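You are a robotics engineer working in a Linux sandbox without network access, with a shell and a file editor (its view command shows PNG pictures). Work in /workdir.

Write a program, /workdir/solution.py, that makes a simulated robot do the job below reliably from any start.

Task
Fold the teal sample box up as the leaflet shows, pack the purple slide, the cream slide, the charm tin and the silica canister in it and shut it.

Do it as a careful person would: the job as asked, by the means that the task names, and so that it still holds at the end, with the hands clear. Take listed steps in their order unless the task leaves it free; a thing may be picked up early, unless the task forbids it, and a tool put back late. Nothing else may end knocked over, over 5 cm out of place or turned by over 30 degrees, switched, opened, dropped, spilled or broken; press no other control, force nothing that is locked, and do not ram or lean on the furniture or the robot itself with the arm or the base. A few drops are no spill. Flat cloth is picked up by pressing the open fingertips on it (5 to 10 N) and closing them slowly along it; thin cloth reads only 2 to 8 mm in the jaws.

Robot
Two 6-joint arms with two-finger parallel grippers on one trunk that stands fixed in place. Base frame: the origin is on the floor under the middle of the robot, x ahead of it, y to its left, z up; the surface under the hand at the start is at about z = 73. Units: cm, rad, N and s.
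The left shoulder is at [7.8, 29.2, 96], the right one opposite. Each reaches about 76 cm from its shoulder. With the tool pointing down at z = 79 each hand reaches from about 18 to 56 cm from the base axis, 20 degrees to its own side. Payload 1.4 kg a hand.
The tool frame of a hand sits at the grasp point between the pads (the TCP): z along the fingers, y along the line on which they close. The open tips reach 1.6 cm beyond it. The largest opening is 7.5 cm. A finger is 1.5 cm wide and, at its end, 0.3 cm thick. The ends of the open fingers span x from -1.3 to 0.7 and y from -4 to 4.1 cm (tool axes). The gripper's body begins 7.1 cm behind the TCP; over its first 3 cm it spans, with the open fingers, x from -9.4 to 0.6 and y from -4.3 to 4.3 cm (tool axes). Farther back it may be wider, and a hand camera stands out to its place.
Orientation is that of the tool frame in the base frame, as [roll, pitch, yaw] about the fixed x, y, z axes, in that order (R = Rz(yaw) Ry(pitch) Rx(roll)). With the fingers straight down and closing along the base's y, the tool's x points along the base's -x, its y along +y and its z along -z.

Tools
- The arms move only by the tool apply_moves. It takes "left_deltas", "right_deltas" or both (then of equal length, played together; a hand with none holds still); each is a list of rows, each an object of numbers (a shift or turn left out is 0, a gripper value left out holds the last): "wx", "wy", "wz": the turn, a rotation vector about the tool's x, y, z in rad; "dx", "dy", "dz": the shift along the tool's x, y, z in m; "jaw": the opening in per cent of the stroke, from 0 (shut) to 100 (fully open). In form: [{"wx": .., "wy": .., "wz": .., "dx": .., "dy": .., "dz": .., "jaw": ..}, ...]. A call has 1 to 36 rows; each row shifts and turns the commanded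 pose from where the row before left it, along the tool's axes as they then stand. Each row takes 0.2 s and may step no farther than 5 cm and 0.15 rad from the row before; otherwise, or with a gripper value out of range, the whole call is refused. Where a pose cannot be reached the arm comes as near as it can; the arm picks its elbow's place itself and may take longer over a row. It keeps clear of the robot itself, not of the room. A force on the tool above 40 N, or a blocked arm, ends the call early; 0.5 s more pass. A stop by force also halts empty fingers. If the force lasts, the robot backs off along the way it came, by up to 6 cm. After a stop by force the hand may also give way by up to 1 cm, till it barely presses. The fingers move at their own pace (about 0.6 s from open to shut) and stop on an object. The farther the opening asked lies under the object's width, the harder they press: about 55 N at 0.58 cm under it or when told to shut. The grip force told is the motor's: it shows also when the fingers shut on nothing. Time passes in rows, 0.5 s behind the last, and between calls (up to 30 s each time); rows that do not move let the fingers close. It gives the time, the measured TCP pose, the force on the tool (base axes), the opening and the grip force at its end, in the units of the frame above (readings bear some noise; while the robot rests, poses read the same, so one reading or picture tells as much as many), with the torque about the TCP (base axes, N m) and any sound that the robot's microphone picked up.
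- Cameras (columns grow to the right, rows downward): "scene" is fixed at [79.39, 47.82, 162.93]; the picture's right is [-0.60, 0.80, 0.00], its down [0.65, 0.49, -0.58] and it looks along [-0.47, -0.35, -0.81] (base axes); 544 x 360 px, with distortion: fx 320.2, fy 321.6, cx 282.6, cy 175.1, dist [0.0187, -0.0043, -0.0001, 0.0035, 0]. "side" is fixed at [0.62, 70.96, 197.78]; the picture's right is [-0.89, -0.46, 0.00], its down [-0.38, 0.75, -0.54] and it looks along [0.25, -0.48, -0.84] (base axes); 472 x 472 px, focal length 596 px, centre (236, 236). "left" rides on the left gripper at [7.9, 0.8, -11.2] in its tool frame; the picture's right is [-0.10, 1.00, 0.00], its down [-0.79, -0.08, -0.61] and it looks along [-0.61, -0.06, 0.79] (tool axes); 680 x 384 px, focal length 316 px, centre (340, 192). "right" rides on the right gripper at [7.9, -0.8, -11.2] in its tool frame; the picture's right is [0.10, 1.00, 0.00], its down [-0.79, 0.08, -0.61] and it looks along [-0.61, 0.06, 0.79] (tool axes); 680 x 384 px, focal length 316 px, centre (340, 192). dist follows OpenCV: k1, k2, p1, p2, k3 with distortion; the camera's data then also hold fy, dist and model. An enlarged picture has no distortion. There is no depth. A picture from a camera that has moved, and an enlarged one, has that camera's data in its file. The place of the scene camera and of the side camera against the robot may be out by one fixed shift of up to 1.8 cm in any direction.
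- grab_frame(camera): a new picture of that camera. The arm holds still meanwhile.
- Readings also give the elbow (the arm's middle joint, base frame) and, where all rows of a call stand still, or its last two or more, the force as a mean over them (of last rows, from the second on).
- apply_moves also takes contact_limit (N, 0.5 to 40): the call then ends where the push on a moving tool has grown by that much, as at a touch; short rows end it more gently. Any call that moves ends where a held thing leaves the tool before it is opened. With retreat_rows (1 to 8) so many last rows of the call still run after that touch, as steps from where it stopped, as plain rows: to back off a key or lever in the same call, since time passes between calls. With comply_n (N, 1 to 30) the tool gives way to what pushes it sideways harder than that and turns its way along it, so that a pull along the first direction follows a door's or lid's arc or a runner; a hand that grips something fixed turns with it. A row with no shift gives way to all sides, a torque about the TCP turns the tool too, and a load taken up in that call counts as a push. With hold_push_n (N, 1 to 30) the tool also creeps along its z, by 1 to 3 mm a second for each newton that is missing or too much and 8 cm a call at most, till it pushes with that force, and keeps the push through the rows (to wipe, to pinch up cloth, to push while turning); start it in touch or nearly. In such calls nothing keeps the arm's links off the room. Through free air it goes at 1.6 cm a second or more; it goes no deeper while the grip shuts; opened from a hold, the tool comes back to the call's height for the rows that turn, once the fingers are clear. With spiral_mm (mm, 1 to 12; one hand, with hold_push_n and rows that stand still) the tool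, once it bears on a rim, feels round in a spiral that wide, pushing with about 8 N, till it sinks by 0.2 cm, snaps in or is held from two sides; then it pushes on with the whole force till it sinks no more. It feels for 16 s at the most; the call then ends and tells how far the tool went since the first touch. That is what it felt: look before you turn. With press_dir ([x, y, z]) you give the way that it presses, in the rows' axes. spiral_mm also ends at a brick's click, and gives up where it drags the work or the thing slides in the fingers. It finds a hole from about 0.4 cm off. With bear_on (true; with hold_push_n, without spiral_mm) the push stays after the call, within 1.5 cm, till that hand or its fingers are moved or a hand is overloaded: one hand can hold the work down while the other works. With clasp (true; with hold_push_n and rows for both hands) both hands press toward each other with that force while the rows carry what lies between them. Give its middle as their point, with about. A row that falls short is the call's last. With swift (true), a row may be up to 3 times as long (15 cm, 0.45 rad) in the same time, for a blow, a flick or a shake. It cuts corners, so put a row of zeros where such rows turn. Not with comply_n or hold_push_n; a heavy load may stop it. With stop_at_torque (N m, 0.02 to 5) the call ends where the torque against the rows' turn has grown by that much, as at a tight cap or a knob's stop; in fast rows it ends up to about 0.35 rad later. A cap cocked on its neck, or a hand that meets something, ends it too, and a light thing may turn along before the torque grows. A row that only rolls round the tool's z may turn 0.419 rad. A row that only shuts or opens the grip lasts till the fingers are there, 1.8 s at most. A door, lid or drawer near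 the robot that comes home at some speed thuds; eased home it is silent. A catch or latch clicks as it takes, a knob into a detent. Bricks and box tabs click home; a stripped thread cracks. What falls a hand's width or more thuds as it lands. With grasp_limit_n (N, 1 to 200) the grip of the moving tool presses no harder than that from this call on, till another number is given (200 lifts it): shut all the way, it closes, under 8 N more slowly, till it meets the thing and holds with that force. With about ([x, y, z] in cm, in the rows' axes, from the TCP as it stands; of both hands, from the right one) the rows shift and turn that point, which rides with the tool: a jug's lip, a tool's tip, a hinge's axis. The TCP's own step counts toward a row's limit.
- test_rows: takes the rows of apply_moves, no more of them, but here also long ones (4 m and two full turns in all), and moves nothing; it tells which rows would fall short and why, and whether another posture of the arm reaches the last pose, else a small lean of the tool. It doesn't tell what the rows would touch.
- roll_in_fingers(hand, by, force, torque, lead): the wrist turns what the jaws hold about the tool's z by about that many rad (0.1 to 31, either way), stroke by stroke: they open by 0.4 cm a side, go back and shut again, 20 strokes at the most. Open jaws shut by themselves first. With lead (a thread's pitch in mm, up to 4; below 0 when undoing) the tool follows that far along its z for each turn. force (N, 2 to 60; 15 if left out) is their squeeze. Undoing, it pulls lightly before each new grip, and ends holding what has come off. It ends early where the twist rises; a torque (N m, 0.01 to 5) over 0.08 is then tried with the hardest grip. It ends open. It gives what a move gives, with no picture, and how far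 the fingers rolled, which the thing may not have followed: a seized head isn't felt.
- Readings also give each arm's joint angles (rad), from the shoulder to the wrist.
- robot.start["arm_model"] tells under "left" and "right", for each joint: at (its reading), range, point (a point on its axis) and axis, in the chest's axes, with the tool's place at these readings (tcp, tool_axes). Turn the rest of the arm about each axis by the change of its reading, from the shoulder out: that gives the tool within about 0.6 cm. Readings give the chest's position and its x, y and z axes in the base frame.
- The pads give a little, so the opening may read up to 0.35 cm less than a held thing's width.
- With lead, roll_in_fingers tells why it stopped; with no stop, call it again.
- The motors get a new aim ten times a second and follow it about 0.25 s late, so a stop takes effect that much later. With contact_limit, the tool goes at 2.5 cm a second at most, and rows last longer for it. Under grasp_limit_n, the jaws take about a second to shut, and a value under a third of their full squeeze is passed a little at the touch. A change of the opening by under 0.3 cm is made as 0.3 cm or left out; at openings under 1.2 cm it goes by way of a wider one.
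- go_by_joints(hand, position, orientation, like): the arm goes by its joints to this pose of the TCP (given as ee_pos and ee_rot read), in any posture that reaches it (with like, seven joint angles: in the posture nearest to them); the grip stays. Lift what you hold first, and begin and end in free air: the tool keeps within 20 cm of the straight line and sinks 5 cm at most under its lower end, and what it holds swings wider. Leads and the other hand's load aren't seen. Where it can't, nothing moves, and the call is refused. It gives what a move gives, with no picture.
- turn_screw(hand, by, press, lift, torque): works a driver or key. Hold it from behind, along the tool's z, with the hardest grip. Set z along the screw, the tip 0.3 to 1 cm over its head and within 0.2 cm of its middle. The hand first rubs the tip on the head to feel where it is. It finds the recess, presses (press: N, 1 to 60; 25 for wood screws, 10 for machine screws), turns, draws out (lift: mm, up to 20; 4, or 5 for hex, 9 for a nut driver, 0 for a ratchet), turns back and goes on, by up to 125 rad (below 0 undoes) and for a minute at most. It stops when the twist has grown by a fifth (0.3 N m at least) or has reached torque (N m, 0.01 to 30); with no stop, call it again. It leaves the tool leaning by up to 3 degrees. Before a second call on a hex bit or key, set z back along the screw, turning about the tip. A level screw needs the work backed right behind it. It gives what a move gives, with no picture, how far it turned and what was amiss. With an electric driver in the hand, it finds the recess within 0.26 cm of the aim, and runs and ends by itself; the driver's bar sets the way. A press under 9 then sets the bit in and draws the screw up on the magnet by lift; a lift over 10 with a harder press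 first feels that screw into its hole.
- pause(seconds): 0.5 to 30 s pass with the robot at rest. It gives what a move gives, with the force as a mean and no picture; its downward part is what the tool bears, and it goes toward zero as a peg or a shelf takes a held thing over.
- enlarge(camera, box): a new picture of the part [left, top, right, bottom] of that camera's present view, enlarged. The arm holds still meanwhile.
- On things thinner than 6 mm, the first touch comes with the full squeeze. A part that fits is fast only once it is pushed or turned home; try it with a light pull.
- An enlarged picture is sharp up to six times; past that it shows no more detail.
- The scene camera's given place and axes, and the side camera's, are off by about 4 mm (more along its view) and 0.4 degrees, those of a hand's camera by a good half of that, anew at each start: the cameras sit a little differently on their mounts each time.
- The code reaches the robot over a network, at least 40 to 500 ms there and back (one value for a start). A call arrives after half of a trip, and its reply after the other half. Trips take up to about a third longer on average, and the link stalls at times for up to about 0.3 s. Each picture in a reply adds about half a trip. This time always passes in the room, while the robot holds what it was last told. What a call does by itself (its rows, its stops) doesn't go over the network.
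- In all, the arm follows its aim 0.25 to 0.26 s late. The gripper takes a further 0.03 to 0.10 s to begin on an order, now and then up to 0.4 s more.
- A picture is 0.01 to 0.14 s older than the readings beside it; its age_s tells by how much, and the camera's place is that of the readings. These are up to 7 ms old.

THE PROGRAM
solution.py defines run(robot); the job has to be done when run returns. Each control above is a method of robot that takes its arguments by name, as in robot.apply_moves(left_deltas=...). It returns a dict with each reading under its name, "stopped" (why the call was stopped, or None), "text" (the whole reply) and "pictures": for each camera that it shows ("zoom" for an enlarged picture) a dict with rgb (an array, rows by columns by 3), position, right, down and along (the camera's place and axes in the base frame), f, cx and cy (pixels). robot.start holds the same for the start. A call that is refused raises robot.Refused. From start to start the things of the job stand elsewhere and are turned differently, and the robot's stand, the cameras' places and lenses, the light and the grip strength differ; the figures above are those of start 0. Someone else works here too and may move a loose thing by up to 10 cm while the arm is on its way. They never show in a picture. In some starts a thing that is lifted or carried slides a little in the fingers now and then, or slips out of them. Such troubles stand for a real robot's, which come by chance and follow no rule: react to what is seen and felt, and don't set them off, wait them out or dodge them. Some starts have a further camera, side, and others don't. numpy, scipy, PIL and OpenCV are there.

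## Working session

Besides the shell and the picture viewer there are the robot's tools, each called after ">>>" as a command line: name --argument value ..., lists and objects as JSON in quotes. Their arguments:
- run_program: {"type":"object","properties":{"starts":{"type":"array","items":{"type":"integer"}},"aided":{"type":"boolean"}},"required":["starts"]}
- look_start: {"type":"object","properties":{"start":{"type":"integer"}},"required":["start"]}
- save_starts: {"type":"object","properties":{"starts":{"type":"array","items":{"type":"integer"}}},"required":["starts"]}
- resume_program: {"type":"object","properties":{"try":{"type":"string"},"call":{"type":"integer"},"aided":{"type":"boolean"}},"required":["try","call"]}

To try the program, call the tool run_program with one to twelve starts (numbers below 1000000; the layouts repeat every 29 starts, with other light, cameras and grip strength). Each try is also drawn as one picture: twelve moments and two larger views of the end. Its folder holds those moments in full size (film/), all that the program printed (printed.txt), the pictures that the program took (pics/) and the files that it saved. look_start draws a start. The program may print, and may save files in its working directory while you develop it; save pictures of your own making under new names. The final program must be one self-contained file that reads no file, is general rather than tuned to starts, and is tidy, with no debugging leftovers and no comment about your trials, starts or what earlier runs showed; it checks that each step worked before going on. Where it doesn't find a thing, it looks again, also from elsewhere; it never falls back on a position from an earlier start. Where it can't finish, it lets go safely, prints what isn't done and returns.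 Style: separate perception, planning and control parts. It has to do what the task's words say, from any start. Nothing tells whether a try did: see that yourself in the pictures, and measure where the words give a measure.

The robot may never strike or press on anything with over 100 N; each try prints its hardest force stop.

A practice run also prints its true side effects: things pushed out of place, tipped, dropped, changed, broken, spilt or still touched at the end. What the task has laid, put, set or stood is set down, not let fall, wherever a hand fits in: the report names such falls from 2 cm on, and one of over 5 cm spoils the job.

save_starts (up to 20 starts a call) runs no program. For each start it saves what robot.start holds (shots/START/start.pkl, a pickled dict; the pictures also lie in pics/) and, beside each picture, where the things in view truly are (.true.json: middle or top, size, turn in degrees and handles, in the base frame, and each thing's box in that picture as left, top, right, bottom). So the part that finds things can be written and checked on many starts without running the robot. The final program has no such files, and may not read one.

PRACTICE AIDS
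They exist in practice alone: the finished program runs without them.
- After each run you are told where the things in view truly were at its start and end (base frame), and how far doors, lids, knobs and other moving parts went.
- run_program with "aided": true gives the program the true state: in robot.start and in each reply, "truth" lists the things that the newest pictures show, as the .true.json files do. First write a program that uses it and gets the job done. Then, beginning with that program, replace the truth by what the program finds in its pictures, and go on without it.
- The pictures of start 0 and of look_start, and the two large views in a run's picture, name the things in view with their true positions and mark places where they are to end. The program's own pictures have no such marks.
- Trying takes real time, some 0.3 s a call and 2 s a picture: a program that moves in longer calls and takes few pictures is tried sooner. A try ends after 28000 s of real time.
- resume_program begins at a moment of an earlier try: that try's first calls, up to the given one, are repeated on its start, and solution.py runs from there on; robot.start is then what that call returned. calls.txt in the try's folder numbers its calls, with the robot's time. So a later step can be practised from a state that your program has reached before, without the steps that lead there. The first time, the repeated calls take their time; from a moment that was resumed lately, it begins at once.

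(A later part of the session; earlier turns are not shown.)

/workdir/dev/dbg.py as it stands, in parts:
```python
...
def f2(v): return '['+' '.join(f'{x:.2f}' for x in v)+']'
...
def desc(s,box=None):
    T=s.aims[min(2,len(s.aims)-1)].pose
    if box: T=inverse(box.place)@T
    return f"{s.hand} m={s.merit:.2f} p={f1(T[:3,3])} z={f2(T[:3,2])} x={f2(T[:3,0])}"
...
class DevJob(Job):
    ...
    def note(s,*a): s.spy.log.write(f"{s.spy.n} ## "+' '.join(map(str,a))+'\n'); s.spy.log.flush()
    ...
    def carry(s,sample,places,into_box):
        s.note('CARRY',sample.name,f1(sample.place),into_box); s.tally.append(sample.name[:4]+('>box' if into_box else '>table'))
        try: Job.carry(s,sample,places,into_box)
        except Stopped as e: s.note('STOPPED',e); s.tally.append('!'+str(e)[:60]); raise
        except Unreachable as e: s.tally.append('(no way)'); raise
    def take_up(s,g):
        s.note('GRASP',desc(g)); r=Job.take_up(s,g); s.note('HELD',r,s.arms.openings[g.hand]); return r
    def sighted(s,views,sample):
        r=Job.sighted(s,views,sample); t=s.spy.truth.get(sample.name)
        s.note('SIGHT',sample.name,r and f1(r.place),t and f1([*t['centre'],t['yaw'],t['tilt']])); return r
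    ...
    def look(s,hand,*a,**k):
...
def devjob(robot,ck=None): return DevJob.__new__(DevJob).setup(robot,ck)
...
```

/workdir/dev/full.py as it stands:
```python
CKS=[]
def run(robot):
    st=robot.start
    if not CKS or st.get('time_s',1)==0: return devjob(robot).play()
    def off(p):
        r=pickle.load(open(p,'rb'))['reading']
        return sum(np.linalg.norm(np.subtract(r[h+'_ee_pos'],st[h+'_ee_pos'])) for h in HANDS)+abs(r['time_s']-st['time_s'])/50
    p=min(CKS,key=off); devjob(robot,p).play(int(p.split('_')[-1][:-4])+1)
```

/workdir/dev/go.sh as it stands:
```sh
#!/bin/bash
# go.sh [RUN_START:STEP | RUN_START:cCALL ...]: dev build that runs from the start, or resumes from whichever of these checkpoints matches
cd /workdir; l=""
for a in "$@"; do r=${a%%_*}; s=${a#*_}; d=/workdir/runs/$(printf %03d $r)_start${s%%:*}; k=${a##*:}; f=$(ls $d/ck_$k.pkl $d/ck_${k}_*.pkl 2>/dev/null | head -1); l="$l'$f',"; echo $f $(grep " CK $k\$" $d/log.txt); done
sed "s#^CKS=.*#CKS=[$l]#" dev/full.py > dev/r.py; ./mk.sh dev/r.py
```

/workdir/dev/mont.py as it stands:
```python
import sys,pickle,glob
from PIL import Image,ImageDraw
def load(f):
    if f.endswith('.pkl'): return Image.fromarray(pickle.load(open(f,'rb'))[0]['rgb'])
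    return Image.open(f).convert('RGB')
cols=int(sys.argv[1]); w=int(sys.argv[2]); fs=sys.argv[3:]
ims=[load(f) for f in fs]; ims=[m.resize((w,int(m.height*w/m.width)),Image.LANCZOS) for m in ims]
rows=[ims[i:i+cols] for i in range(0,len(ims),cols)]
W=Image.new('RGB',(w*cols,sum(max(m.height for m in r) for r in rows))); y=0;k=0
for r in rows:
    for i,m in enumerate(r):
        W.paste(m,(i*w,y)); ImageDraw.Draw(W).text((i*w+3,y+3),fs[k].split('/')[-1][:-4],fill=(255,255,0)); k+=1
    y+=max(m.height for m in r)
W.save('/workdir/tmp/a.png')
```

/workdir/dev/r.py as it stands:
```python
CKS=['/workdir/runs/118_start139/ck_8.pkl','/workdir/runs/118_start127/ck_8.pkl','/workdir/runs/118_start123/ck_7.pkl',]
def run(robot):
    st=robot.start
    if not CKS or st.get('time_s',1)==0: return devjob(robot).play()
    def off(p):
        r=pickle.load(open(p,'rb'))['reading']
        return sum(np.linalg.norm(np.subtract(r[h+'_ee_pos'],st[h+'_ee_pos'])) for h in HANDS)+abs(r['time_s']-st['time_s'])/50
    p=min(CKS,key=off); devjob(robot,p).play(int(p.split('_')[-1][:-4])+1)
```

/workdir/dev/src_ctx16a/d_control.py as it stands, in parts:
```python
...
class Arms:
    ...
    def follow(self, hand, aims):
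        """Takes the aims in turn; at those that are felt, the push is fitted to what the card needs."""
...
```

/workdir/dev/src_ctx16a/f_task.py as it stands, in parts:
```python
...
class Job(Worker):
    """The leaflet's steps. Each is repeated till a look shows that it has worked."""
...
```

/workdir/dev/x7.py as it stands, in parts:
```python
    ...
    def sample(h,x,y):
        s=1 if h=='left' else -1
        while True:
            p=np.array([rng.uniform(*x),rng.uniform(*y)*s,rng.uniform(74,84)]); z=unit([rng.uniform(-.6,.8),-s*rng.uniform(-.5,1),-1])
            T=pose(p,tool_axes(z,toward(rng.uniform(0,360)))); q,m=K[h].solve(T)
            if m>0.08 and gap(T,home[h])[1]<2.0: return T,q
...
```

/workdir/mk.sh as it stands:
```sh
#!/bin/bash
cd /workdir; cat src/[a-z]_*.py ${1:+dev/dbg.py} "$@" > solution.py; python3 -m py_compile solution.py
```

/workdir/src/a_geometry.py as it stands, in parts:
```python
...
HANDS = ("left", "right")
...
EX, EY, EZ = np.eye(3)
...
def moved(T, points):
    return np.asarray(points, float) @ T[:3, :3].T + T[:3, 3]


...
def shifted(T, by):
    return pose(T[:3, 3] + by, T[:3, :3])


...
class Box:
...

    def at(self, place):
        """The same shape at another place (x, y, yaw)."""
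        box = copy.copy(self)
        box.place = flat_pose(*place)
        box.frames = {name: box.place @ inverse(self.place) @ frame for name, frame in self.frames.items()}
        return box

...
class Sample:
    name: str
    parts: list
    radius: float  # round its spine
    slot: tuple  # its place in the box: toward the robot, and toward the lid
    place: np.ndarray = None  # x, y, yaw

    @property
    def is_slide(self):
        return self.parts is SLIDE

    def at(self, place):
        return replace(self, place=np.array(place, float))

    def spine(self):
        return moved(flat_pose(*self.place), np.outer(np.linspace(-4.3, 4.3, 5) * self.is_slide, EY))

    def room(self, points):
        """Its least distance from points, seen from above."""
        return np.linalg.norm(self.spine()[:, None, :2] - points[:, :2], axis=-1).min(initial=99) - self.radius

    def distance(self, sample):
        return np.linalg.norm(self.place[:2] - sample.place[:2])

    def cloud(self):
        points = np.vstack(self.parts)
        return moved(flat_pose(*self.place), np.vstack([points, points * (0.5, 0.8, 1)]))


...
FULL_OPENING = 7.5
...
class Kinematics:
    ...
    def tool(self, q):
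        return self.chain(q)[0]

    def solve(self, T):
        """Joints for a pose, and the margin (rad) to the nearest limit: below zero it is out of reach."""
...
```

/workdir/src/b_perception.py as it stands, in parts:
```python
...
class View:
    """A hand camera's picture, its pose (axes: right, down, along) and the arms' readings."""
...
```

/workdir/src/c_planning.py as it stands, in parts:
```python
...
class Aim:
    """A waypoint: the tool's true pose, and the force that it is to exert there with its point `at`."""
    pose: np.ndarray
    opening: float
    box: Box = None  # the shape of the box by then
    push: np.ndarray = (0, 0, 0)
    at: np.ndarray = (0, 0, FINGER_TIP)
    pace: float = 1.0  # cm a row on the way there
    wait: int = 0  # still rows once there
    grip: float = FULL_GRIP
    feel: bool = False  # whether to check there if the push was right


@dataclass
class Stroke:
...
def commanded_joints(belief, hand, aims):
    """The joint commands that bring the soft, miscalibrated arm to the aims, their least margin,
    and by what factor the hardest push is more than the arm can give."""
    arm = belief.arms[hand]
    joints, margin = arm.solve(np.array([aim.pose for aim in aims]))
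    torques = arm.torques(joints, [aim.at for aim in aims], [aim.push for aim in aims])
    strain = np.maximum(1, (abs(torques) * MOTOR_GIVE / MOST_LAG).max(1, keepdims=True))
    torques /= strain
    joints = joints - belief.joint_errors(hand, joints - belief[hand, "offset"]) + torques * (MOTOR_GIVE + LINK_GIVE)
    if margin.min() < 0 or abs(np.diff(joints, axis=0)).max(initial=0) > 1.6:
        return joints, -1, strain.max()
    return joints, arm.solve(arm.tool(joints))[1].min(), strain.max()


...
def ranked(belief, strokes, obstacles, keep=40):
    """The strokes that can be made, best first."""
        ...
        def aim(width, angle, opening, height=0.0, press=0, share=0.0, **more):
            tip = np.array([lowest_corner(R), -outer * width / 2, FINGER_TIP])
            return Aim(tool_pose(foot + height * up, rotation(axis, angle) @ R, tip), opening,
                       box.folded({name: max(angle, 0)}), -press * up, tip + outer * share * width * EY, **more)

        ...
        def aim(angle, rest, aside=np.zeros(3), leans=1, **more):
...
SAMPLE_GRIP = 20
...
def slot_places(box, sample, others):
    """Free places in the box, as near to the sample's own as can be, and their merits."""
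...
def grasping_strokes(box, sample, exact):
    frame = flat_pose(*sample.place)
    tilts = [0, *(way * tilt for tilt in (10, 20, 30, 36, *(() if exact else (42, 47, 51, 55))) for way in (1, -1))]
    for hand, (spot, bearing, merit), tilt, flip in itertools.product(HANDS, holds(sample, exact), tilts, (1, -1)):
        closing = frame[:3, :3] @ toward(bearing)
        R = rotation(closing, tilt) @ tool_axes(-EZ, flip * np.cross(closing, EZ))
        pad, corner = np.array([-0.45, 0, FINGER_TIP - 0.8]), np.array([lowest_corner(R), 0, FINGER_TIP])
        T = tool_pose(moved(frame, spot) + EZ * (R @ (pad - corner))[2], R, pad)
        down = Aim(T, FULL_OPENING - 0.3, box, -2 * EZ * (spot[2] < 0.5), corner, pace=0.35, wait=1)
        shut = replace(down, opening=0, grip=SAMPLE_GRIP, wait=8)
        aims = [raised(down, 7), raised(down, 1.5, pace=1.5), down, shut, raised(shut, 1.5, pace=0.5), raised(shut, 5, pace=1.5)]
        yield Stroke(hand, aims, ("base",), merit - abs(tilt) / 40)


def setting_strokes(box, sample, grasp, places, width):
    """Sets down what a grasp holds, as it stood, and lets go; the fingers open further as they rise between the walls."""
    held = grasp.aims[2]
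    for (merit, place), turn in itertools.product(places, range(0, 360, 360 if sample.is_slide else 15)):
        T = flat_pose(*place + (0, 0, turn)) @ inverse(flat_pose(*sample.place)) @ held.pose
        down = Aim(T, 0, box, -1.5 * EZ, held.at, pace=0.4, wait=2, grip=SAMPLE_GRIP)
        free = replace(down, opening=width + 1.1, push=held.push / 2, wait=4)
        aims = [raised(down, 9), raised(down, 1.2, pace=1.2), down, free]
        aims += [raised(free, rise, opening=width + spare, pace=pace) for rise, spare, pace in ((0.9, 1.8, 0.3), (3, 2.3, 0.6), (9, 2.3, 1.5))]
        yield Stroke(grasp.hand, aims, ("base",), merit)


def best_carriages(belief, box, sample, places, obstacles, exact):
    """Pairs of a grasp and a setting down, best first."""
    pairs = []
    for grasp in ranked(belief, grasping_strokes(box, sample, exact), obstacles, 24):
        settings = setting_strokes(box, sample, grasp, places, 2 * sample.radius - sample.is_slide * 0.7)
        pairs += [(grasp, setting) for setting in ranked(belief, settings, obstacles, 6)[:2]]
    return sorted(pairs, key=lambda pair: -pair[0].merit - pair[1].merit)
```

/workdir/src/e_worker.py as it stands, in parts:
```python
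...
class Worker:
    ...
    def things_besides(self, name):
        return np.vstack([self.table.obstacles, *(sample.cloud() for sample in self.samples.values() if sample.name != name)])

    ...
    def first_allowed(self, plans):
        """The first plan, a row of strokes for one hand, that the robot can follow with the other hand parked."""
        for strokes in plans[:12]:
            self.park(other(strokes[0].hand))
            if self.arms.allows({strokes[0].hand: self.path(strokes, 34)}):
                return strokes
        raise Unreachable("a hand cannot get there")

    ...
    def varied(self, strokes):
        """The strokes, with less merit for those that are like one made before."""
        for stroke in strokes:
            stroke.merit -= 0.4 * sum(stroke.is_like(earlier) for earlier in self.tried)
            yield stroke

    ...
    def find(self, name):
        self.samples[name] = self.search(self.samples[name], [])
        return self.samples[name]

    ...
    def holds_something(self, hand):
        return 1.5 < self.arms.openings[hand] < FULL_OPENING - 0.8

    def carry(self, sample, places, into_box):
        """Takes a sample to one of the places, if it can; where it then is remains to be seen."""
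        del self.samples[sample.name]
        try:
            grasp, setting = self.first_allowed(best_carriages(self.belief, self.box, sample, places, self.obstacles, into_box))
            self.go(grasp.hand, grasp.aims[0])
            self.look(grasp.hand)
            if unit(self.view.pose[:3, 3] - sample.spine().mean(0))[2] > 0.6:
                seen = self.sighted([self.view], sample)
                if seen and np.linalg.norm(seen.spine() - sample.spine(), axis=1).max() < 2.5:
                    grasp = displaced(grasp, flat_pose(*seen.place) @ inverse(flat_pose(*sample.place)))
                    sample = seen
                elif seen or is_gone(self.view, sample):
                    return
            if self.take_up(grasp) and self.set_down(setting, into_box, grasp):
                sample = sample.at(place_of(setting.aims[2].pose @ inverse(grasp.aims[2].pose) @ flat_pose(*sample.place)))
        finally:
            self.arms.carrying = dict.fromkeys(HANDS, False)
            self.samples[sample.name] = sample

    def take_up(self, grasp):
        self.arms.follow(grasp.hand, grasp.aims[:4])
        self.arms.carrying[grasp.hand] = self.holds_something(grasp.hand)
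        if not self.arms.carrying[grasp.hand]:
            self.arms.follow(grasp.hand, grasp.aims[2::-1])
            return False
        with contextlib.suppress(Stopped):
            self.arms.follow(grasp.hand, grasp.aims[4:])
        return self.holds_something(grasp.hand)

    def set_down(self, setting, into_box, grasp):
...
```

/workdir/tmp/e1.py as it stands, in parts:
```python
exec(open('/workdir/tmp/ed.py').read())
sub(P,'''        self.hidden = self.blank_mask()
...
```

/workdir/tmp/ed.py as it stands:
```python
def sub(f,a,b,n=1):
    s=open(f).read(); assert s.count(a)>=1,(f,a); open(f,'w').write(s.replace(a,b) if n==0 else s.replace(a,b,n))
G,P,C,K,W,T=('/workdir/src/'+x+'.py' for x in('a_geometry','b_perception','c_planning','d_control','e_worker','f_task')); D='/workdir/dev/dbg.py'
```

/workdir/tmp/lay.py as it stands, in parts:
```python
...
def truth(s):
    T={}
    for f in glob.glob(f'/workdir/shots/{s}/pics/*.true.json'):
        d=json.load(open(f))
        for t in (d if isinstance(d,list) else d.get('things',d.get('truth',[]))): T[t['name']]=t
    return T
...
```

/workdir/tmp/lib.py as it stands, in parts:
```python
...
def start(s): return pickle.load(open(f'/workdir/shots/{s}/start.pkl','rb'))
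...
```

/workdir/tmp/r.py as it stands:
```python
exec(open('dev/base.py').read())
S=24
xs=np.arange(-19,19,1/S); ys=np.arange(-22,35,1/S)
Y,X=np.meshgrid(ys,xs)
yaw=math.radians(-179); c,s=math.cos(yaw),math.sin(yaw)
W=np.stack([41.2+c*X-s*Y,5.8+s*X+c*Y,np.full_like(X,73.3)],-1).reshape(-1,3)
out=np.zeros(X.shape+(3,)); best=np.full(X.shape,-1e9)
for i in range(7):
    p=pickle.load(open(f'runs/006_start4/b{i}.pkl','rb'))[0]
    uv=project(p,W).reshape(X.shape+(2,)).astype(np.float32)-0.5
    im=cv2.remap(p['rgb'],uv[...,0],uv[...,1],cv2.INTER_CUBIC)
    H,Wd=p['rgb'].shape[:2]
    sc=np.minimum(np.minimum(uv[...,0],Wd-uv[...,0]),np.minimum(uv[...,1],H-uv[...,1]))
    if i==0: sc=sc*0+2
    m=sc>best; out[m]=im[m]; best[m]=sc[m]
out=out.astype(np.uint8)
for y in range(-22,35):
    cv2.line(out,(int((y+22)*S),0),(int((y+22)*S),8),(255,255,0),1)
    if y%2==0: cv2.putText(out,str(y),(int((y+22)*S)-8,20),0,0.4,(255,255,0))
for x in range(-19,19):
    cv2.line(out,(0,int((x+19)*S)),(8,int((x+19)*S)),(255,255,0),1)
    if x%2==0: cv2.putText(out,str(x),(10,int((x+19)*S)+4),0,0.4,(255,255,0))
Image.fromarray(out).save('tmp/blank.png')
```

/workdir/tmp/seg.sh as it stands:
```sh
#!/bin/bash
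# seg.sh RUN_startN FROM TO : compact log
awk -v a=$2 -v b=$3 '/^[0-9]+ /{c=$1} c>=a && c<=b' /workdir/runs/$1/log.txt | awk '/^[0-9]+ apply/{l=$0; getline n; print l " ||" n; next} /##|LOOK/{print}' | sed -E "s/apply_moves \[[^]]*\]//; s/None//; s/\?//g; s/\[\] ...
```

>>> resume_program --try "118_start127" --call 570 --aided true

```text
start 127: the program ran to its end; ended at 1875 s after 82 calls; force stops 0; side effects: none; picture: runs/121_start127/film.png
truly, at the start (base frame, cm): teal sample box middle [49.9, 10.1, 73.1], turned 158.0 degrees; purple slide middle [46.6, 49.1, 75.2], turned 26.0 degrees; teal sample box inside top [49.9, 10.0, 73.3], turned 158.0 degrees; cream slide middle [71.4, 46.0, 75.2], turned -132.0 degrees; charm tin middle [66.8, -7.3, 74.1], turned 130.0 degrees; silica canister middle [73.4, -11.3, 74.5], turned -54.0 degrees; teal sample box right side middle [37.3, 15.3, 73.1], turned to -0.0 degrees (shut 90.0, open 0.0); teal sample box right front ear middle [41.2, 24.8, 73.1], turned to -0.0 degrees (shut 90.0, open 0.0); teal sample box right back ear middle [33.5, 5.8, 73.1], turned to 0.0 degrees (shut 90.0, open 0.0); teal sample box front wall middle [54.0, 20.0, 73.1], turned to -0.0 degrees (shut 90.0, open 0.0); teal sample box wall top middle [55.2, 23.0, 73.1], turned to -0.0 degrees (shut 90.0, open 0.0); teal sample box lid flap middle [38.4, -18.0, 73.1], turned to 0.0 degrees (shut 90.0, open 0.0); teal sample box inner wall middle [56.4, 26.0, 73.1], turned to -0.0 degrees (shut 90.0, open 0.0); teal sample box back wall middle [45.9, 0.3, 73.1], turned to -0.0 degrees (shut 90.0, open 0.0); teal sample box right lid wing middle [30.4, -4.7, 73.1], turned to 0.0 degrees (shut 90.0, open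 0.0); teal sample box left lid wing middle [53.5, -14.1, 73.1], turned to 0.0 degrees (shut 90.0, open 0.0)
truly, at the end (base frame, cm): teal sample box middle [46.1, 7.6, 73.1], turned -176.0 degrees; purple slide middle [47.7, 9.9, 75.5], turned -87.0 degrees; teal sample box inside top [46.1, 7.5, 73.3], turned -176.0 degrees; cream slide middle [47.9, 3.6, 75.5], turned -88.0 degrees; charm tin middle [38.8, 9.0, 74.4], turned -137.0 degrees; silica canister middle [38.6, 4.0, 74.8], turned -140.0 degrees; teal sample box right front ear middle [37.9, 14.4, 76.1], turned to 89.6 degrees (shut 90.0, open 0.0); teal sample box wall top middle [45.6, 15.0, 79.1], turned to 84.0 degrees (shut 90.0, open 0.0); teal sample box front wall middle [45.5, 15.3, 76.1], turned to 89.6 degrees (shut 90.0, open 0.0); teal sample box inner wall middle [45.6, 14.6, 76.2], turned to 95.2 degrees (shut 90.0, open 0.0); teal sample box lid flap middle [45.6, 14.1, 75.9], turned to 85.2 degrees (shut 90.0, open 0.0); teal sample box right side middle [35.4, 6.9, 76.1], turned to 90.0 degrees (shut 90.0, open 0.0); teal sample box right lid wing middle [36.0, 6.5, 76.5], turned to 93.0 degrees (shut 90.0, open 0.0); teal sample box left front ear middle [53.3, 15.5, 76.1], turned to 89.6 degrees (shut 90.0, open 0.0); teal sample box lid middle [46.1, 6.9, 78.7], turned to 94.6 degrees (shut 90.0, open 0.0); teal sample box right back ear middle [38.9, -0.2, 76.1], turned to 89.5 degrees (shut 90.0, open 0.0)
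truly, parts that move: teal sample box right side turns from 90 (shut) to 0 (open) degrees: -0 at the start, -0 to 152.3 on the way, 90 at the end; teal sample box right front ear turns from 90 (shut) to 0 (open) degrees: -0 at the start, -47.2 to 172 on the way, 89.6 at the end; teal sample box right back ear turns from 90 (shut) to 0 (open) degrees: 0 at the start, -47.6 to 172 on the way, 89.5 at the end; teal sample box front wall turns from 90 (shut) to 0 (open) degrees: -0 at the start, -0.3 to 90.6 on the way, 89.6 at the end; teal sample box wall top turns from 90 (shut) to 0 (open) degrees: -0 at the start, -0.1 to 86.8 on the way, 84 at the end; teal sample box lid flap turns from 90 (shut) to 0 (open) degrees: 0 at the start, 0 to 104.8 on the way, 85.2 at the end; teal sample box inner wall turns from 90 (shut) to 0 (open) degrees: -0 at the start, -0 to 109.1 on the way, 95.2 at the end; teal sample box back wall turns from 90 (shut) to 0 (open) degrees: -0 at the start, -0.1 to 90.5 on the way, 88 at the end
9 c609 sili>box (no way) sili>table sili>box
10 c646 lid=85 lid=84
END [46.1 7.6 -176.0] front=90 top=84 inner=95 back=88? lid=95 flap=85 s+=90 s-=90? fe+=90 fe-=90 be+=90 be-=90? w+=93 w-=89? purp[-1.8 -2.2 2.5] crea[-1.5 4.1 2.5] char[7.2 -1.9 1.4] sili[7.7 3.1 1.8]
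```

```bash
cd /workdir; W=220 tmp/seg.sh 120_start139 570 660 | grep -v "LOOK" | head -40; grep -n "left the tool\|thud" runs/120_start139/log.txt | cut -c1-400; ls runs/120_start139/v5*.jpg; python dev/mont.py 2 680 $(ls runs/120_start139/v5*.jpg | head -4)
```

```text
570 STEP packing the silica canister
571 [41.7 9.8 -176.0]  w+=94 w-=94 || l gap 0.4 0d F[2.3 0.8 1.2] w7.5 | r gap 0.3 1d F[1.1 0.1 0.4] w7.45
573 [41.7 9.8 -176.0]  w+=94 w-=94 || l gap 0.4 0d F[1.2 0.4 0.2] w7.5 | r gap 0.6 0d F[-1.7 0.8 0.1] w7.45
574 SIGHT silica canister [65.2 -46.9 0.0] [68.3 -42.7 74.5 55.0 0.0]
574 CARRY silica canister [65.2 -46.9 0.0] True
576 [41.7 9.8 -176.0]  w+=94 w-=94 || l gap 0.4 0d F[0.8 0.1 0.1] w7.5 | r gap 0.6 0d F[0.5 -0.0 1.3] w7.15
577 SIGHT silica canister [65.0 -46.5 0.0] [68.3 -42.7 74.5 55.0 0.0]
577 GRASP right m=-0.95 p=[64.2 -46.3 74.7] z=[0.57 -0.15 -0.81] x=[-0.78 0.21 -0.59]
578 [41.7 9.8 -176.0]  w+=94 w-=94 || l gap 0.4 0d F[0.6 0.4 -0.2] w7.5 | r gap 1.2 1d F[-4.4 -0.1 3.2] w7.15
579 [41.7 9.8 -176.0]  w+=94 w-=94 || l gap 0.4 0d F[0.4 0.1 0.0] w7.5 | r gap 1.2 1d F[-1.6 0.3 2.3] w2.12
580 [41.7 9.8 -176.0]  w+=94 w-=94 || l gap 0.4 0d F[0.5 0.4 0.9] w7.5 | r gap 1.6 1d F[-3.0 1.0 -2.5] w2.12
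580 HELD True 2.12
580 BEGIN right m=-1.22 p=[7.3 3.0 1.7] z=[-0.59 0.00 -0.81] x=[0.81 -0.00 -0.59]
581 stopped in row 18 (right hand): the held thing left the tool; the commanded pose is now the measured one ['heard: thud'] [41.7 9.8 -176.0]  w+=94 w-=94 || l gap 0.4 0d F[0.4 0.1 -0.8] w7.5 | r gap 28.0 8d F[-5.6 -3.5
581 STOPPED the sample has left the fingers
582 [41.7 9.8 -176.0]  w+=94 w-=94 || l gap 0.0 0d F[0.3 -0.1 0.1] w7.5 | r gap 0.2 0d F[-1.8 -1.3 -1.0] w1.2
583 [41.7 9.8 -176.0]  w+=94 w-=94 || l gap 0.0 0d F[0.1 -0.4 0.2] w7.5 | r gap 0.2 0d F[-1.8 -1.1 -0.7] w1.2
584 [41.7 9.8 -176.0]  w+=94 w-=94 || l gap 0.0 0d F[-0.2 -0.0 0.1] w7.5 | r gap 0.1 0d F[2.5 0.3 1.2] w7.5
585 [41.7 9.8 -176.0]  w+=94 w-=94 || l gap 0.0 0d F[-0.2 -0.2 0.2] w7.5 | r gap 0.1 0d F[1.2 0.3 0.8] w7.5
586 [41.7 9.8 -176.0]  w+=94 w-=94 || l gap 0.0 0d F[-0.1 0.2 -0.2] w7.5 | r gap 0.1 0d F[1.5 0.2 0.6] w7.5
588 [41.7 9.8 -176.0]  w+=94 w-=94 || l gap 0.0 0d F[0.2 0.3 0.1] w7.5 | r gap 0.4 0d F[-2.1 1.3 0.1] w7.5
589 SIGHT silica canister [50.1 -12.1 74.5 130.0 0.0]
591 [41.7 9.8 -176.0]  w+=94 w-=94 || l gap 0.0 0d F[0.2 -0.2 0.3] w7.5 | r gap 0.1 0d F[1.2 -0.3 0.3] w7.5
592 SIGHT silica canister [50.1 -12.1 74.5 130.0 0.0]
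594 [41.7 9.8 -176.0]  w+=94 w-=94 || l gap 0.0 0d F[-0.0 -0.0 -0.1] w7.5 | r gap 0.4 1d F[-1.8 1.2 -0.9] w7.5
595 SIGHT silica canister [50.1 -12.1 74.5 130.0 0.0]
597 [41.7 9.8 -176.0]  w+=94 w-=94 || l gap 0.0 0d F[0.5 0.2 0.1] w7.5 | r gap 0.4 1d F[-4.3 0.9 -1.0] w7.5
598 SIGHT silica canister [50.1 -12.1 74.5 130.0 0.0]
600 [41.7 9.8 -176.0]  w+=94 w-=94 || l gap 0.0 0d F[0.0 -0.2 0.3] w7.5 | r gap 0.3 0d F[3.2 -1.0 0.7] w7.5
601 SIGHT silica canister [50.1 -12.1 74.5 130.0 0.0]
603 [41.7 9.8 -176.0]  w+=94 w-=94 || l gap 0.0 0d F[0.2 -0.2 0.5] w7.5 | r gap 0.6 1d F[-0.5 -0.0 -0.0] w7.5
604 [41.7 9.8 -176.0]  w+=94 w-=94 || l gap 0.0 0d F[-0.1 0.0 0.3] w7.5 | r gap 0.3 0d F[-0.8 -0.2 -0.2] w7.5
605 SIGHT silica canister [50.1 -12.1 74.5 130.0 0.0]
607 [41.7 9.8 -176.0]  w+=94 w-=94 || l gap 0.0 0d F[-0.0 -0.1 -0.1] w7.5 | r gap 0.6 1d F[4.8 0.2 0.7] w7.5
608 [41.7 9.8 -176.0]  w+=94 w-=94 || l gap 0.0 0d F[0.3 -0.2 0.2] w7.5 | r gap 0.1 0d F[3.3 0.5 -0.0] w7.5
609 SIGHT silica canister [49.0 -15.0 0.0] [50.1 -12.1 74.5 130.0 0.0]
609 CARRY silica canister [49.0 -15.0 0.0] True
611 [41.7 9.8 -176.0]  w+=94 w-=94 || l gap 0.0 0d F[0.2 0.1 -0.2] w7.5 | r gap 0.7 1d F[-0.6 -0.7 0.7] w7.5
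612 [41.7 9.8 -176.0]  w+=94 w-=94 || l gap 0.0 0d F[0.1 0.2 0.0] w7.5 | r gap 0.2 0d F[-1.9 -2.5 0.4] w7.5
613 SIGHT silica canister [50.1 -12.1 74.5 130.0 0.0]
25:581 apply_moves ['right_deltas'] stopped in row 18 (right hand): the held thing left the tool; the commanded pose is now the measured one ['heard: thud'] [41.7 9.8 -176.0] front=90? top=87 inner=92? back=29 lid=-1 flap=54 s+=90? s-=90 fe+=90 fe-=90? be+=94 be-=89 w+=94 w-=94
runs/120_start139/v574_right.jpg
runs/120_start139/v577_right.jpg
runs/120_start139/v589_right.jpg
runs/120_start139/v592_right.jpg
runs/120_start139/v595_right.jpg
runs/120_start139/v598_right.jpg
```

View /workdir/tmp/a.png

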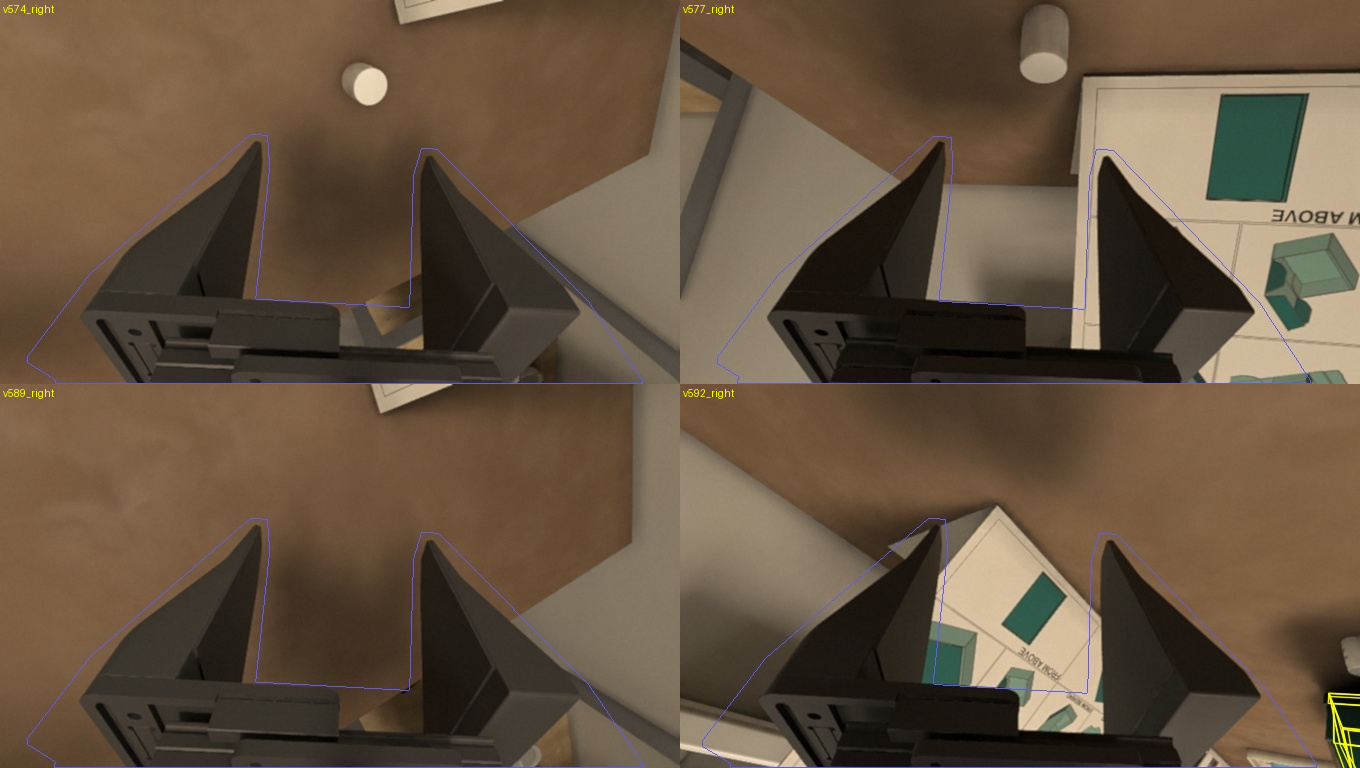

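```bash
cd /workdir; cat > dev/g1.py <<'E'
CK='/workdir/runs/118_start139/ck_8.pkl'
def run(robot):
    j=devjob(robot,CK); name='silica canister'
    def take_up(g):
        h=g.hand; pad=(-.45,0,.8); print(desc(g))
        def rep(tag,a):
            T=j.arms.tool(h); j.look(h); T2=j.arms.tool(h); s=j.sighted([j.view],j.cur); t=j.spy.truth[name]
            print(tag,'pad-aim',f2(moved(T,pad)-moved(a.pose,pad)),'pad',f2(moved(T2,pad)),'seen',s and f2(s.place),'true',t['centre'],'w',j.arms.openings[h],'gap',f2(j.arms.poses[h][:3,3]-j.arms.commands[h][:3,3]))
        rep('0',g.aims[0])
        for i in (1,2,3):
            j.arms.follow(h,[replace(g.aims[i],wait=max(2,g.aims[i].wait))]); rep(i,g.aims[i])
        j.arms.follow(h,g.aims[2::-1]); return False
    j.take_up=take_up
    s=j.cur=j.find(name); j.carry(s,slot_places(j.box,s,j.things_besides(name)),True)
E
./mk.sh dev/g1.py
```

```text
(no output)
```

>>> resume_program --try "118_start139" --call 570 --aided true

```text
start 139: the program ran to its end; ended at 1717 s after 15 calls; force stops 0; side effects: none; picture: runs/122_start139/film.png
truly, at the start (base frame, cm): teal sample box middle [43.0, -4.1, 73.1], turned 168.0 degrees; purple slide middle [38.1, 27.5, 75.2], turned 36.0 degrees; teal sample box inside top [42.9, -4.3, 73.3], turned 168.0 degrees; cream slide middle [56.9, 30.1, 75.2], turned 48.0 degrees; charm tin middle [42.2, -45.7, 74.1], turned 133.0 degrees; silica canister middle [68.3, -42.7, 74.5], turned 55.0 degrees; teal sample box right front ear middle [31.8, 8.7, 73.1], turned to -0.0 degrees (shut 90.0, open 0.0); teal sample box right side middle [29.7, -1.3, 73.1], turned to -0.0 degrees (shut 90.0, open 0.0); teal sample box lid middle [38.7, -24.4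, 73.1], turned to -0.0 degrees (shut 90.0, open 0.0); teal sample box back wall middle [40.8, -14.5, 73.1], turned to -0.0 degrees (shut 90.0, open 0.0); teal sample box right lid wing middle [26.5, -22.2, 73.1], turned to 0.0 degrees (shut 90.0, open 0.0); teal sample box front wall middle [45.2, 6.3, 73.1], turned to -0.0 degrees (shut 90.0, open 0.0); teal sample box wall top middle [45.8, 9.5, 73.1], turned to -0.0 degrees (shut 90.0, open 0.0); teal sample box inner wall middle [46.5, 12.7, 73.1], turned to -0.0 degrees (shut 90.0, open 0.0); teal sample box right back ear middle [27.6, -11.4, 73.1], turned to 0.0 degrees (shut 90.0, open 0.0); teal sample box lid flap middle [36.8, -33.8, 73.1], turned to -0.0 degrees (shut 90.0, open 0.0)
truly, at the end (base frame, cm): teal sample box middle [41.7, 9.8, 73.1], turned -176.0 degrees; purple slide middle [43.2, 12.2, 75.5], turned 93.0 degrees; teal sample box inside top [41.7, 9.7, 73.3], turned -176.0 degrees; cream slide middle [44.6, 6.0, 75.5], turned 92.0 degrees; charm tin middle [34.6, 10.7, 74.4], turned 72.0 degrees; silica canister middle [68.2, -43.0, 74.5], turned 55.0 degrees; leaflet middle [82.3, -19.5, 86.3], turned -91.0 degrees; teal sample box wall top middle [41.2, 17.2, 79.1], turned to 86.9 degrees (shut 90.0, open 0.0); teal sample box right front ear middle [33.5, 16.6, 76.1], turned to 89.6 degrees (shut 90.0, open 0.0); teal sample box front wall middle [41.2, 17.5, 76.1], turned to 89.5 degrees (shut 90.0, open 0.0); teal sample box inner wall middle [41.2, 16.8, 76.2], turned to 92.4 degrees (shut 90.0, open 0.0); teal sample box right side middle [31.1, 9.1, 76.1], turned to 90.2 degrees (shut 90.0, open 0.0); gift tray middle [50.0, 55.0, 74.1], turned -90.0 degrees; teal sample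 box lid flap middle [43.6, -15.8, 85.3], turned to 53.9 degrees (shut 90.0, open 0.0); teal sample box left lid wing middle [53.1, -7.7, 81.6], turned to 93.8 degrees (shut 90.0, open 0.0); folded teal t-shirt middle [56.3, 54.9, 74.4], turned -91.0 degrees
truly, parts that move: teal sample box right front ear turns from 90 (shut) to 0 (open) degrees: -0 at the start, -0 to 89.6 on the way, 89.6 at the end; teal sample box right side turns from 90 (shut) to 0 (open) degrees: -0 at the start, -0 to 90.2 on the way, 90.2 at the end; teal sample box lid turns from 90 (shut) to 0 (open) degrees: -0 at the start, -0.8 to -0 on the way, -0.8 at the end; teal sample box back wall turns from 90 (shut) to 0 (open) degrees: -0 at the start, -0 to 29.1 on the way, 29.1 at the end; teal sample box right lid wing turns from 90 (shut) to 0 (open) degrees: 0 at the start, 0 to 93.8 on the way, 93.8 at the end; teal sample box front wall turns from 90 (shut) to 0 (open) degrees: -0 at the start, -0 to 89.5 on the way, 89.5 at the end; teal sample box wall top turns from 90 (shut) to 0 (open) degrees: -0 at the start, -0 to 86.9 on the way, 86.9 at the end; teal sample box inner wall turns from 90 (shut) to 0 (open) degrees: -0 at the start, -0 to 92.4 on the way, 92.4 at the end
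right m=-0.95 p=[64.5 -46.2 74.7] z=[0.51 -0.29 -0.81] x=[-0.70 0.40 -0.59]
0 pad-aim [-0.38 -0.66 0.03] pad [64.80 -47.24 81.36] seen [65.19 -46.58 -0.00] true [68.3, -42.7, 74.5] w 7.15 gap [-0.35 -0.39 0.03]
1 pad-aim [-0.38 -0.43 0.18] pad [64.81 -47.01 76.01] seen [65.29 -46.58 0.00] true [68.3, -42.7, 74.5] w 7.15 gap [-0.34 -0.47 0.18]
2 pad-aim [-1.10 -0.26 -0.46] pad [64.09 -46.84 73.88] seen None true [68.3, -42.7, 74.5] w 7.15 gap [0.05 -0.61 1.08]
3 pad-aim [-0.82 -0.14 -0.48] pad [64.37 -46.72 73.86] seen None true [68.2, -43.0, 74.5] w 2.3 gap [0.31 -0.47 1.08]
```

```bash
cd /workdir; grep -n "def raised" -A3 src/c_planning.py; for r in runs/1[01]*; do awk '/## CARRY/{n=$4} /## HELD True/{print n,$5}' $r/log.txt 2>/dev/null; done | sort | uniq -c | awk '{printf "%s %s x%s; ",$2,$3,$1}'
```

```text
378:def raised(aim, by, **changes):
379-    return replace(aim, **dict(pose=shifted(aim.pose, by * EZ), push=np.zeros(3), wait=0, pace=2, feel=False) | changes)
380-
381-
charm 3.33 x1; charm 3.34 x2; charm 3.35 x1; charm 3.36 x6; charm 3.37 x5; charm 3.38 x18; charm 3.39 x9; cream 2.68 x1; cream 2.86 x1; cream 2.88 x1; cream 2.96 x1; cream 2.99 x1; cream 3.03 x2; cream 3.04 x1; cream 3.06 x1; cream 3.07 x3; cream 3.08 x3; cream 3.09 x1; cream 3.1 x1; cream 3.13 x1; cream 3.14 x1; cream 3.15 x1; cream 3.16 x1; cream 3.17 x1; cream 3.19 x3; cream 3.2 x2; cream 3.21 x3; cream 3.23 x2; cream 3.24 x3; cream 3.27 x1; cream 3.28 x1; cream 3.3 x1; cream 3.33 x1; cream 3.37 x1; cream 3.45 x1; cream 3.47 x1; cream 3.5 x1; cream 3.57 x2; cream 3.6 x1; cream 3.62 x3; cream 3.63 x1; cream 3.64 x3; cream 3.65 x4; cream 3.66 x1; cream 3.67 x2; purple 2.83 x1; purple 2.95 x1; purple 3.0 x3; purple 3.02 x2; purple 3.03 x1; purple 3.04 x2; purple 3.15 x3; purple 3.16 x1; purple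 3.17 x2; purple 3.19 x4; purple 3.2 x1; purple 3.21 x1; purple 3.22 x7; purple 3.23 x2; purple 3.24 x3; purple 3.25 x4; purple 3.26 x1; purple 3.28 x2; purple 3.29 x1; purple 3.3 x3; purple 3.31 x2; purple 3.32 x1; purple 3.37 x1; purple 3.45 x1; purple 3.57 x1; purple 3.58 x1; purple 3.59 x1; purple 3.6 x2; purple 3.61 x1; purple 3.62 x2; purple 3.63 x1; purple 3.64 x1; purple 3.65 x1; purple 3.67 x1; silica 2.28 x1; silica 2.29 x2; silica 2.3 x12; silica 2.31 x7; silica 2.32 x16; silica 2.33 x3; 
```

```bash
cd /workdir; python - <<'E'
exec(open('/workdir/tmp/ed.py').read())
sub(C,'''    feel: bool = False  # whether to check there if the push was right
''','''    feel: bool = False  # whether to check there if the push was right
    sink: float = 0.0  # cm that the command lies lower, so that the tool surely comes down on what is there
''')
sub(C,"joints, margin = arm.solve(np.array([aim.pose for aim in aims]))\n    torques","joints, margin = arm.solve(np.array([shifted(aim.pose, -aim.sink * EZ) for aim in aims]))\n    torques")
sub(C,"push=np.zeros(3), wait=0, pace=2, feel=False) | changes)","push=np.zeros(3), wait=0, pace=2, feel=False, sink=0) | changes)")
sub(C,"down = Aim(T, FULL_OPENING - 0.3, box, -2 * EZ * (spot[2] < 0.5), corner, pace=0.35, wait=1)","down = Aim(T, FULL_OPENING - 0.3, box, pace=0.35, wait=1, sink=0.5 * (spot[2] < 0.5))")
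sub(C,"down = Aim(T, 0, box, -1.5 * EZ, held.at, pace=0.4, wait=2, grip=SAMPLE_GRIP)","down = Aim(T, 0, box, pace=0.4, wait=2, grip=SAMPLE_GRIP, sink=0.4)")
sub(C,"free = replace(down, opening=width + 1.1, push=held.push / 2, wait=4)","free = replace(down, opening=width + 1.1, sink=held.sink / 2, wait=4)")
sub(C,'''def best_carriages(belief, box, sample, places, obstacles, exact):''','''def best_carriages(belief, box, sample, grasps, places, obstacles):''')
sub(C,"ranked(belief, grasping_strokes(box, sample, exact), obstacles, 24)","ranked(belief, grasps, obstacles, 24)")
sub(W,'''            grasp, setting = self.first_allowed(best_carriages(self.belief, self.box, sample, places, self.obstacles, into_box))
''','''            grasps = self.varied(grasping_strokes(self.box, sample, into_box))
            grasp, setting = self.first_allowed(best_carriages(self.belief, self.box, sample, grasps, places, self.obstacles))
''')
sub(W,"if self.take_up(grasp) and self.set_down","if self.take_up(grasp, sample) and self.set_down")
sub(W,'''    def take_up(self, grasp):
        self.arms.follow(grasp.hand, grasp.aims[:4])
        self.arms.carrying[grasp.hand] = self.holds_something(grasp.hand)
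        if not self.arms.carrying[grasp.hand]:
            self.arms.follow(grasp.hand, grasp.aims[2::-1])
            return False
        with contextlib.suppress(Stopped):
            self.arms.follow(grasp.hand, grasp.aims[4:])
        return self.holds_something(grasp.hand)
''','''    def take_up(self, grasp, sample):
        """Returns whether the sample hangs in the fingers. What is only caught by its edge is left where it stands."""
        hand = grasp.hand
        self.arms.follow(hand, grasp.aims[:4])
        self.arms.carrying[hand] = self.holds_something(hand) and self.arms.openings[hand] > sample.least_grip
        if not self.arms.carrying[hand]:
            self.tried.append(grasp)
            self.arms.follow(hand, [replace(grasp.aims[2], wait=4), *grasp.aims[1::-1]])
            return False
        with contextlib.suppress(Stopped):
            self.arms.follow(hand, grasp.aims[4:])
        return self.holds_something(hand)
''')
sub(G,'''    def at(self, place):
        return replace(self, place=np.array(place, float))

    def spine''','''    @property
    def least_grip(self):
        """The least opening that the fingers read when they hold it across its middle."""
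        return 2.2 if self.is_slide else 2 * self.radius - 0.22

    def at(self, place):
        return replace(self, place=np.array(place, float))

    def spine''')
sub(D,"def take_up(s,g):\n        s.note('GRASP',desc(g)); r=Job.take_up(s,g)","def take_up(s,g,x):\n        s.note('GRASP',desc(g)); r=Job.take_up(s,g,x)")
E
sed -i 's/def take_up(g):/def take_up(g,x):/' dev/g1.py; ./mk.sh dev/g1.py
```

```text
(no output)
```

>>> resume_program --try "118_start139" --call 570 --aided true

```text
start 139: the program ran to its end; ended at 1718 s after 16 calls; force stops 0; side effects: none; picture: runs/123_start139/film.png
truly, at the start (base frame, cm): teal sample box middle [43.0, -4.1, 73.1], turned 168.0 degrees; purple slide middle [38.1, 27.5, 75.2], turned 36.0 degrees; teal sample box inside top [42.9, -4.3, 73.3], turned 168.0 degrees; cream slide middle [56.9, 30.1, 75.2], turned 48.0 degrees; charm tin middle [42.2, -45.7, 74.1], turned 133.0 degrees; silica canister middle [68.3, -42.7, 74.5], turned 55.0 degrees; teal sample box right front ear middle [31.8, 8.7, 73.1], turned to -0.0 degrees (shut 90.0, open 0.0); teal sample box right side middle [29.7, -1.3, 73.1], turned to -0.0 degrees (shut 90.0, open 0.0); teal sample box lid middle [38.7, -24.4, 73.1], turned to -0.0 degrees (shut 90.0, open 0.0); teal sample box back wall middle [40.8, -14.5, 73.1], turned to -0.0 degrees (shut 90.0, open 0.0); teal sample box right lid wing middle [26.5, -22.2, 73.1], turned to 0.0 degrees (shut 90.0, open 0.0); teal sample box front wall middle [45.2, 6.3, 73.1], turned to -0.0 degrees (shut 90.0, open 0.0); teal sample box wall top middle [45.8, 9.5, 73.1], turned to -0.0 degrees (shut 90.0, open 0.0); teal sample box inner wall middle [46.5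, 12.7, 73.1], turned to -0.0 degrees (shut 90.0, open 0.0); teal sample box right back ear middle [27.6, -11.4, 73.1], turned to 0.0 degrees (shut 90.0, open 0.0); teal sample box lid flap middle [36.8, -33.8, 73.1], turned to -0.0 degrees (shut 90.0, open 0.0)
truly, at the end (base frame, cm): teal sample box middle [41.7, 9.8, 73.1], turned -176.0 degrees; purple slide middle [43.2, 12.2, 75.5], turned 93.0 degrees; teal sample box inside top [41.7, 9.7, 73.3], turned -176.0 degrees; cream slide middle [44.6, 6.0, 75.5], turned 92.0 degrees; charm tin middle [34.6, 10.7, 74.4], turned 72.0 degrees; silica canister middle [68.4, -42.6, 74.5], turned 55.0 degrees; leaflet middle [82.3, -19.5, 86.3], turned -91.0 degrees; teal sample box wall top middle [41.2, 17.2, 79.1], turned to 86.9 degrees (shut 90.0, open 0.0); teal sample box right front ear middle [33.5, 16.6, 76.1], turned to 89.6 degrees (shut 90.0, open 0.0); teal sample box front wall middle [41.2, 17.5, 76.1], turned to 89.5 degrees (shut 90.0, open 0.0); teal sample box inner wall middle [41.2, 16.8, 76.2], turned to 92.4 degrees (shut 90.0, open 0.0); teal sample box right side middle [31.1, 9.1, 76.1], turned to 90.2 degrees (shut 90.0, open 0.0); gift tray middle [50.0, 55.0, 74.1], turned -90.0 degrees; teal sample box lid flap middle [43.6, -15.8, 85.3], turned to 53.9 degrees (shut 90.0, open 0.0); teal sample box left lid wing middle [53.1, -7.7, 81.6], turned to 93.8 degrees (shut 90.0, open 0.0); folded teal t-shirt middle [56.3, 54.9, 74.4], turned -91.0 degrees
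truly, parts that move: teal sample box right front ear turns from 90 (shut) to 0 (open) degrees: -0 at the start, -0 to 89.6 on the way, 89.6 at the end; teal sample box right side turns from 90 (shut) to 0 (open) degrees: -0 at the start, -0 to 90.2 on the way, 90.2 at the end; teal sample box lid turns from 90 (shut) to 0 (open) degrees: -0 at the start, -0.8 to -0 on the way, -0.8 at the end; teal sample box back wall turns from 90 (shut) to 0 (open) degrees: -0 at the start, -0 to 29.1 on the way, 29.1 at the end; teal sample box right lid wing turns from 90 (shut) to 0 (open) degrees: 0 at the start, 0 to 93.8 on the way, 93.8 at the end; teal sample box front wall turns from 90 (shut) to 0 (open) degrees: -0 at the start, -0 to 89.5 on the way, 89.5 at the end; teal sample box wall top turns from 90 (shut) to 0 (open) degrees: -0 at the start, -0 to 86.9 on the way, 86.9 at the end; teal sample box inner wall turns from 90 (shut) to 0 (open) degrees: -0 at the start, -0 to 92.4 on the way, 92.4 at the end
right m=-0.95 p=[64.3 -46.3 74.7] z=[0.57 -0.15 -0.81] x=[-0.78 0.21 -0.59]
0 pad-aim [-0.00 -0.51 -0.50] pad [65.15 -47.07 80.84] seen [65.06 -46.47 0.00] true [68.3, -42.7, 74.5] w 7.15 gap [-0.05 -0.12 -0.50]
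1 pad-aim [-0.10 -0.15 -0.16] pad [65.06 -46.71 75.68] seen [64.93 -46.46 -0.00] true [68.3, -42.7, 74.5] w 7.15 gap [-0.08 -0.16 -0.15]
2 pad-aim [-0.08 -0.11 -0.40] pad [65.07 -46.66 73.94] seen None true [68.3, -42.7, 74.5] w 7.15 gap [-0.07 -0.12 0.11]
3 pad-aim [0.31 0.02 -0.40] pad [65.47 -46.53 73.93] seen None true [68.4, -42.6, 74.5] w 2.33 gap [0.30 0.04 0.12]
```

```bash
cd /workdir; dev/go.sh; cat > tmp/t5.py <<'E'
exec(open('/workdir/tmp/lib.py').read())
R=[];ims=[]
for s in [*range(40),*range(300,320)]:
    st=start(s)
    for h in HANDS:
        v=View(h,st['pictures'][h],{},{}); m=v.tint>.12; m[250:]=0
        if m.sum()>5000:
            g=cv2.cvtColor(v.rgb,cv2.COLOR_RGB2GRAY).astype(np.float32); m=cv2.erode(m.astype(np.uint8),np.ones((9,9)))>0
            R.append((s,h[0],np.median(v.tint[m]),np.median(v.teal[m]),np.median(v.rgb[...,1][m]),np.median(abs(g-cv2.GaussianBlur(g,(0,0),1.5))[m])))
for k,n in ((2,'tint'),(3,'teal'),(4,'green'),(5,'noise')):
    S=sorted(R,key=lambda r:r[k]); print(n,[(r[0],r[1],round(float(r[k]),2)) for r in S[:4]+S[len(S)//2:][:1]+S[-3:]])
E
python tmp/t5.py
```

```text
tint [(15, 'l', 0.38), (2, 'r', 0.39), (316, 'l', 0.39), (25, 'r', 0.4), (16, 'r', 0.43), (14, 'r', 0.46), (28, 'l', 0.46), (310, 'l', 0.46)]
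teal [(28, 'r', 42.1), (2, 'r', 51.07), (314, 'r', 53.26), (1, 'r', 55.3), (11, 'r', 69.5), (301, 'l', 85.94), (301, 'r', 87.63), (22, 'l', 87.76)]
green [(28, 'r', 77.0), (1, 'r', 109.0), (314, 'r', 110.0), (2, 'r', 111.0), (10, 'l', 143.0), (301, 'r', 177.0), (301, 'l', 182.0), (22, 'l', 185.0)]
noise [(11, 'l', 0.74), (21, 'l', 0.74), (29, 'r', 0.77), (25, 'l', 0.77), (29, 'l', 1.08), (7, 'r', 1.7), (308, 'l', 1.73), (26, 'r', 1.81)]
```

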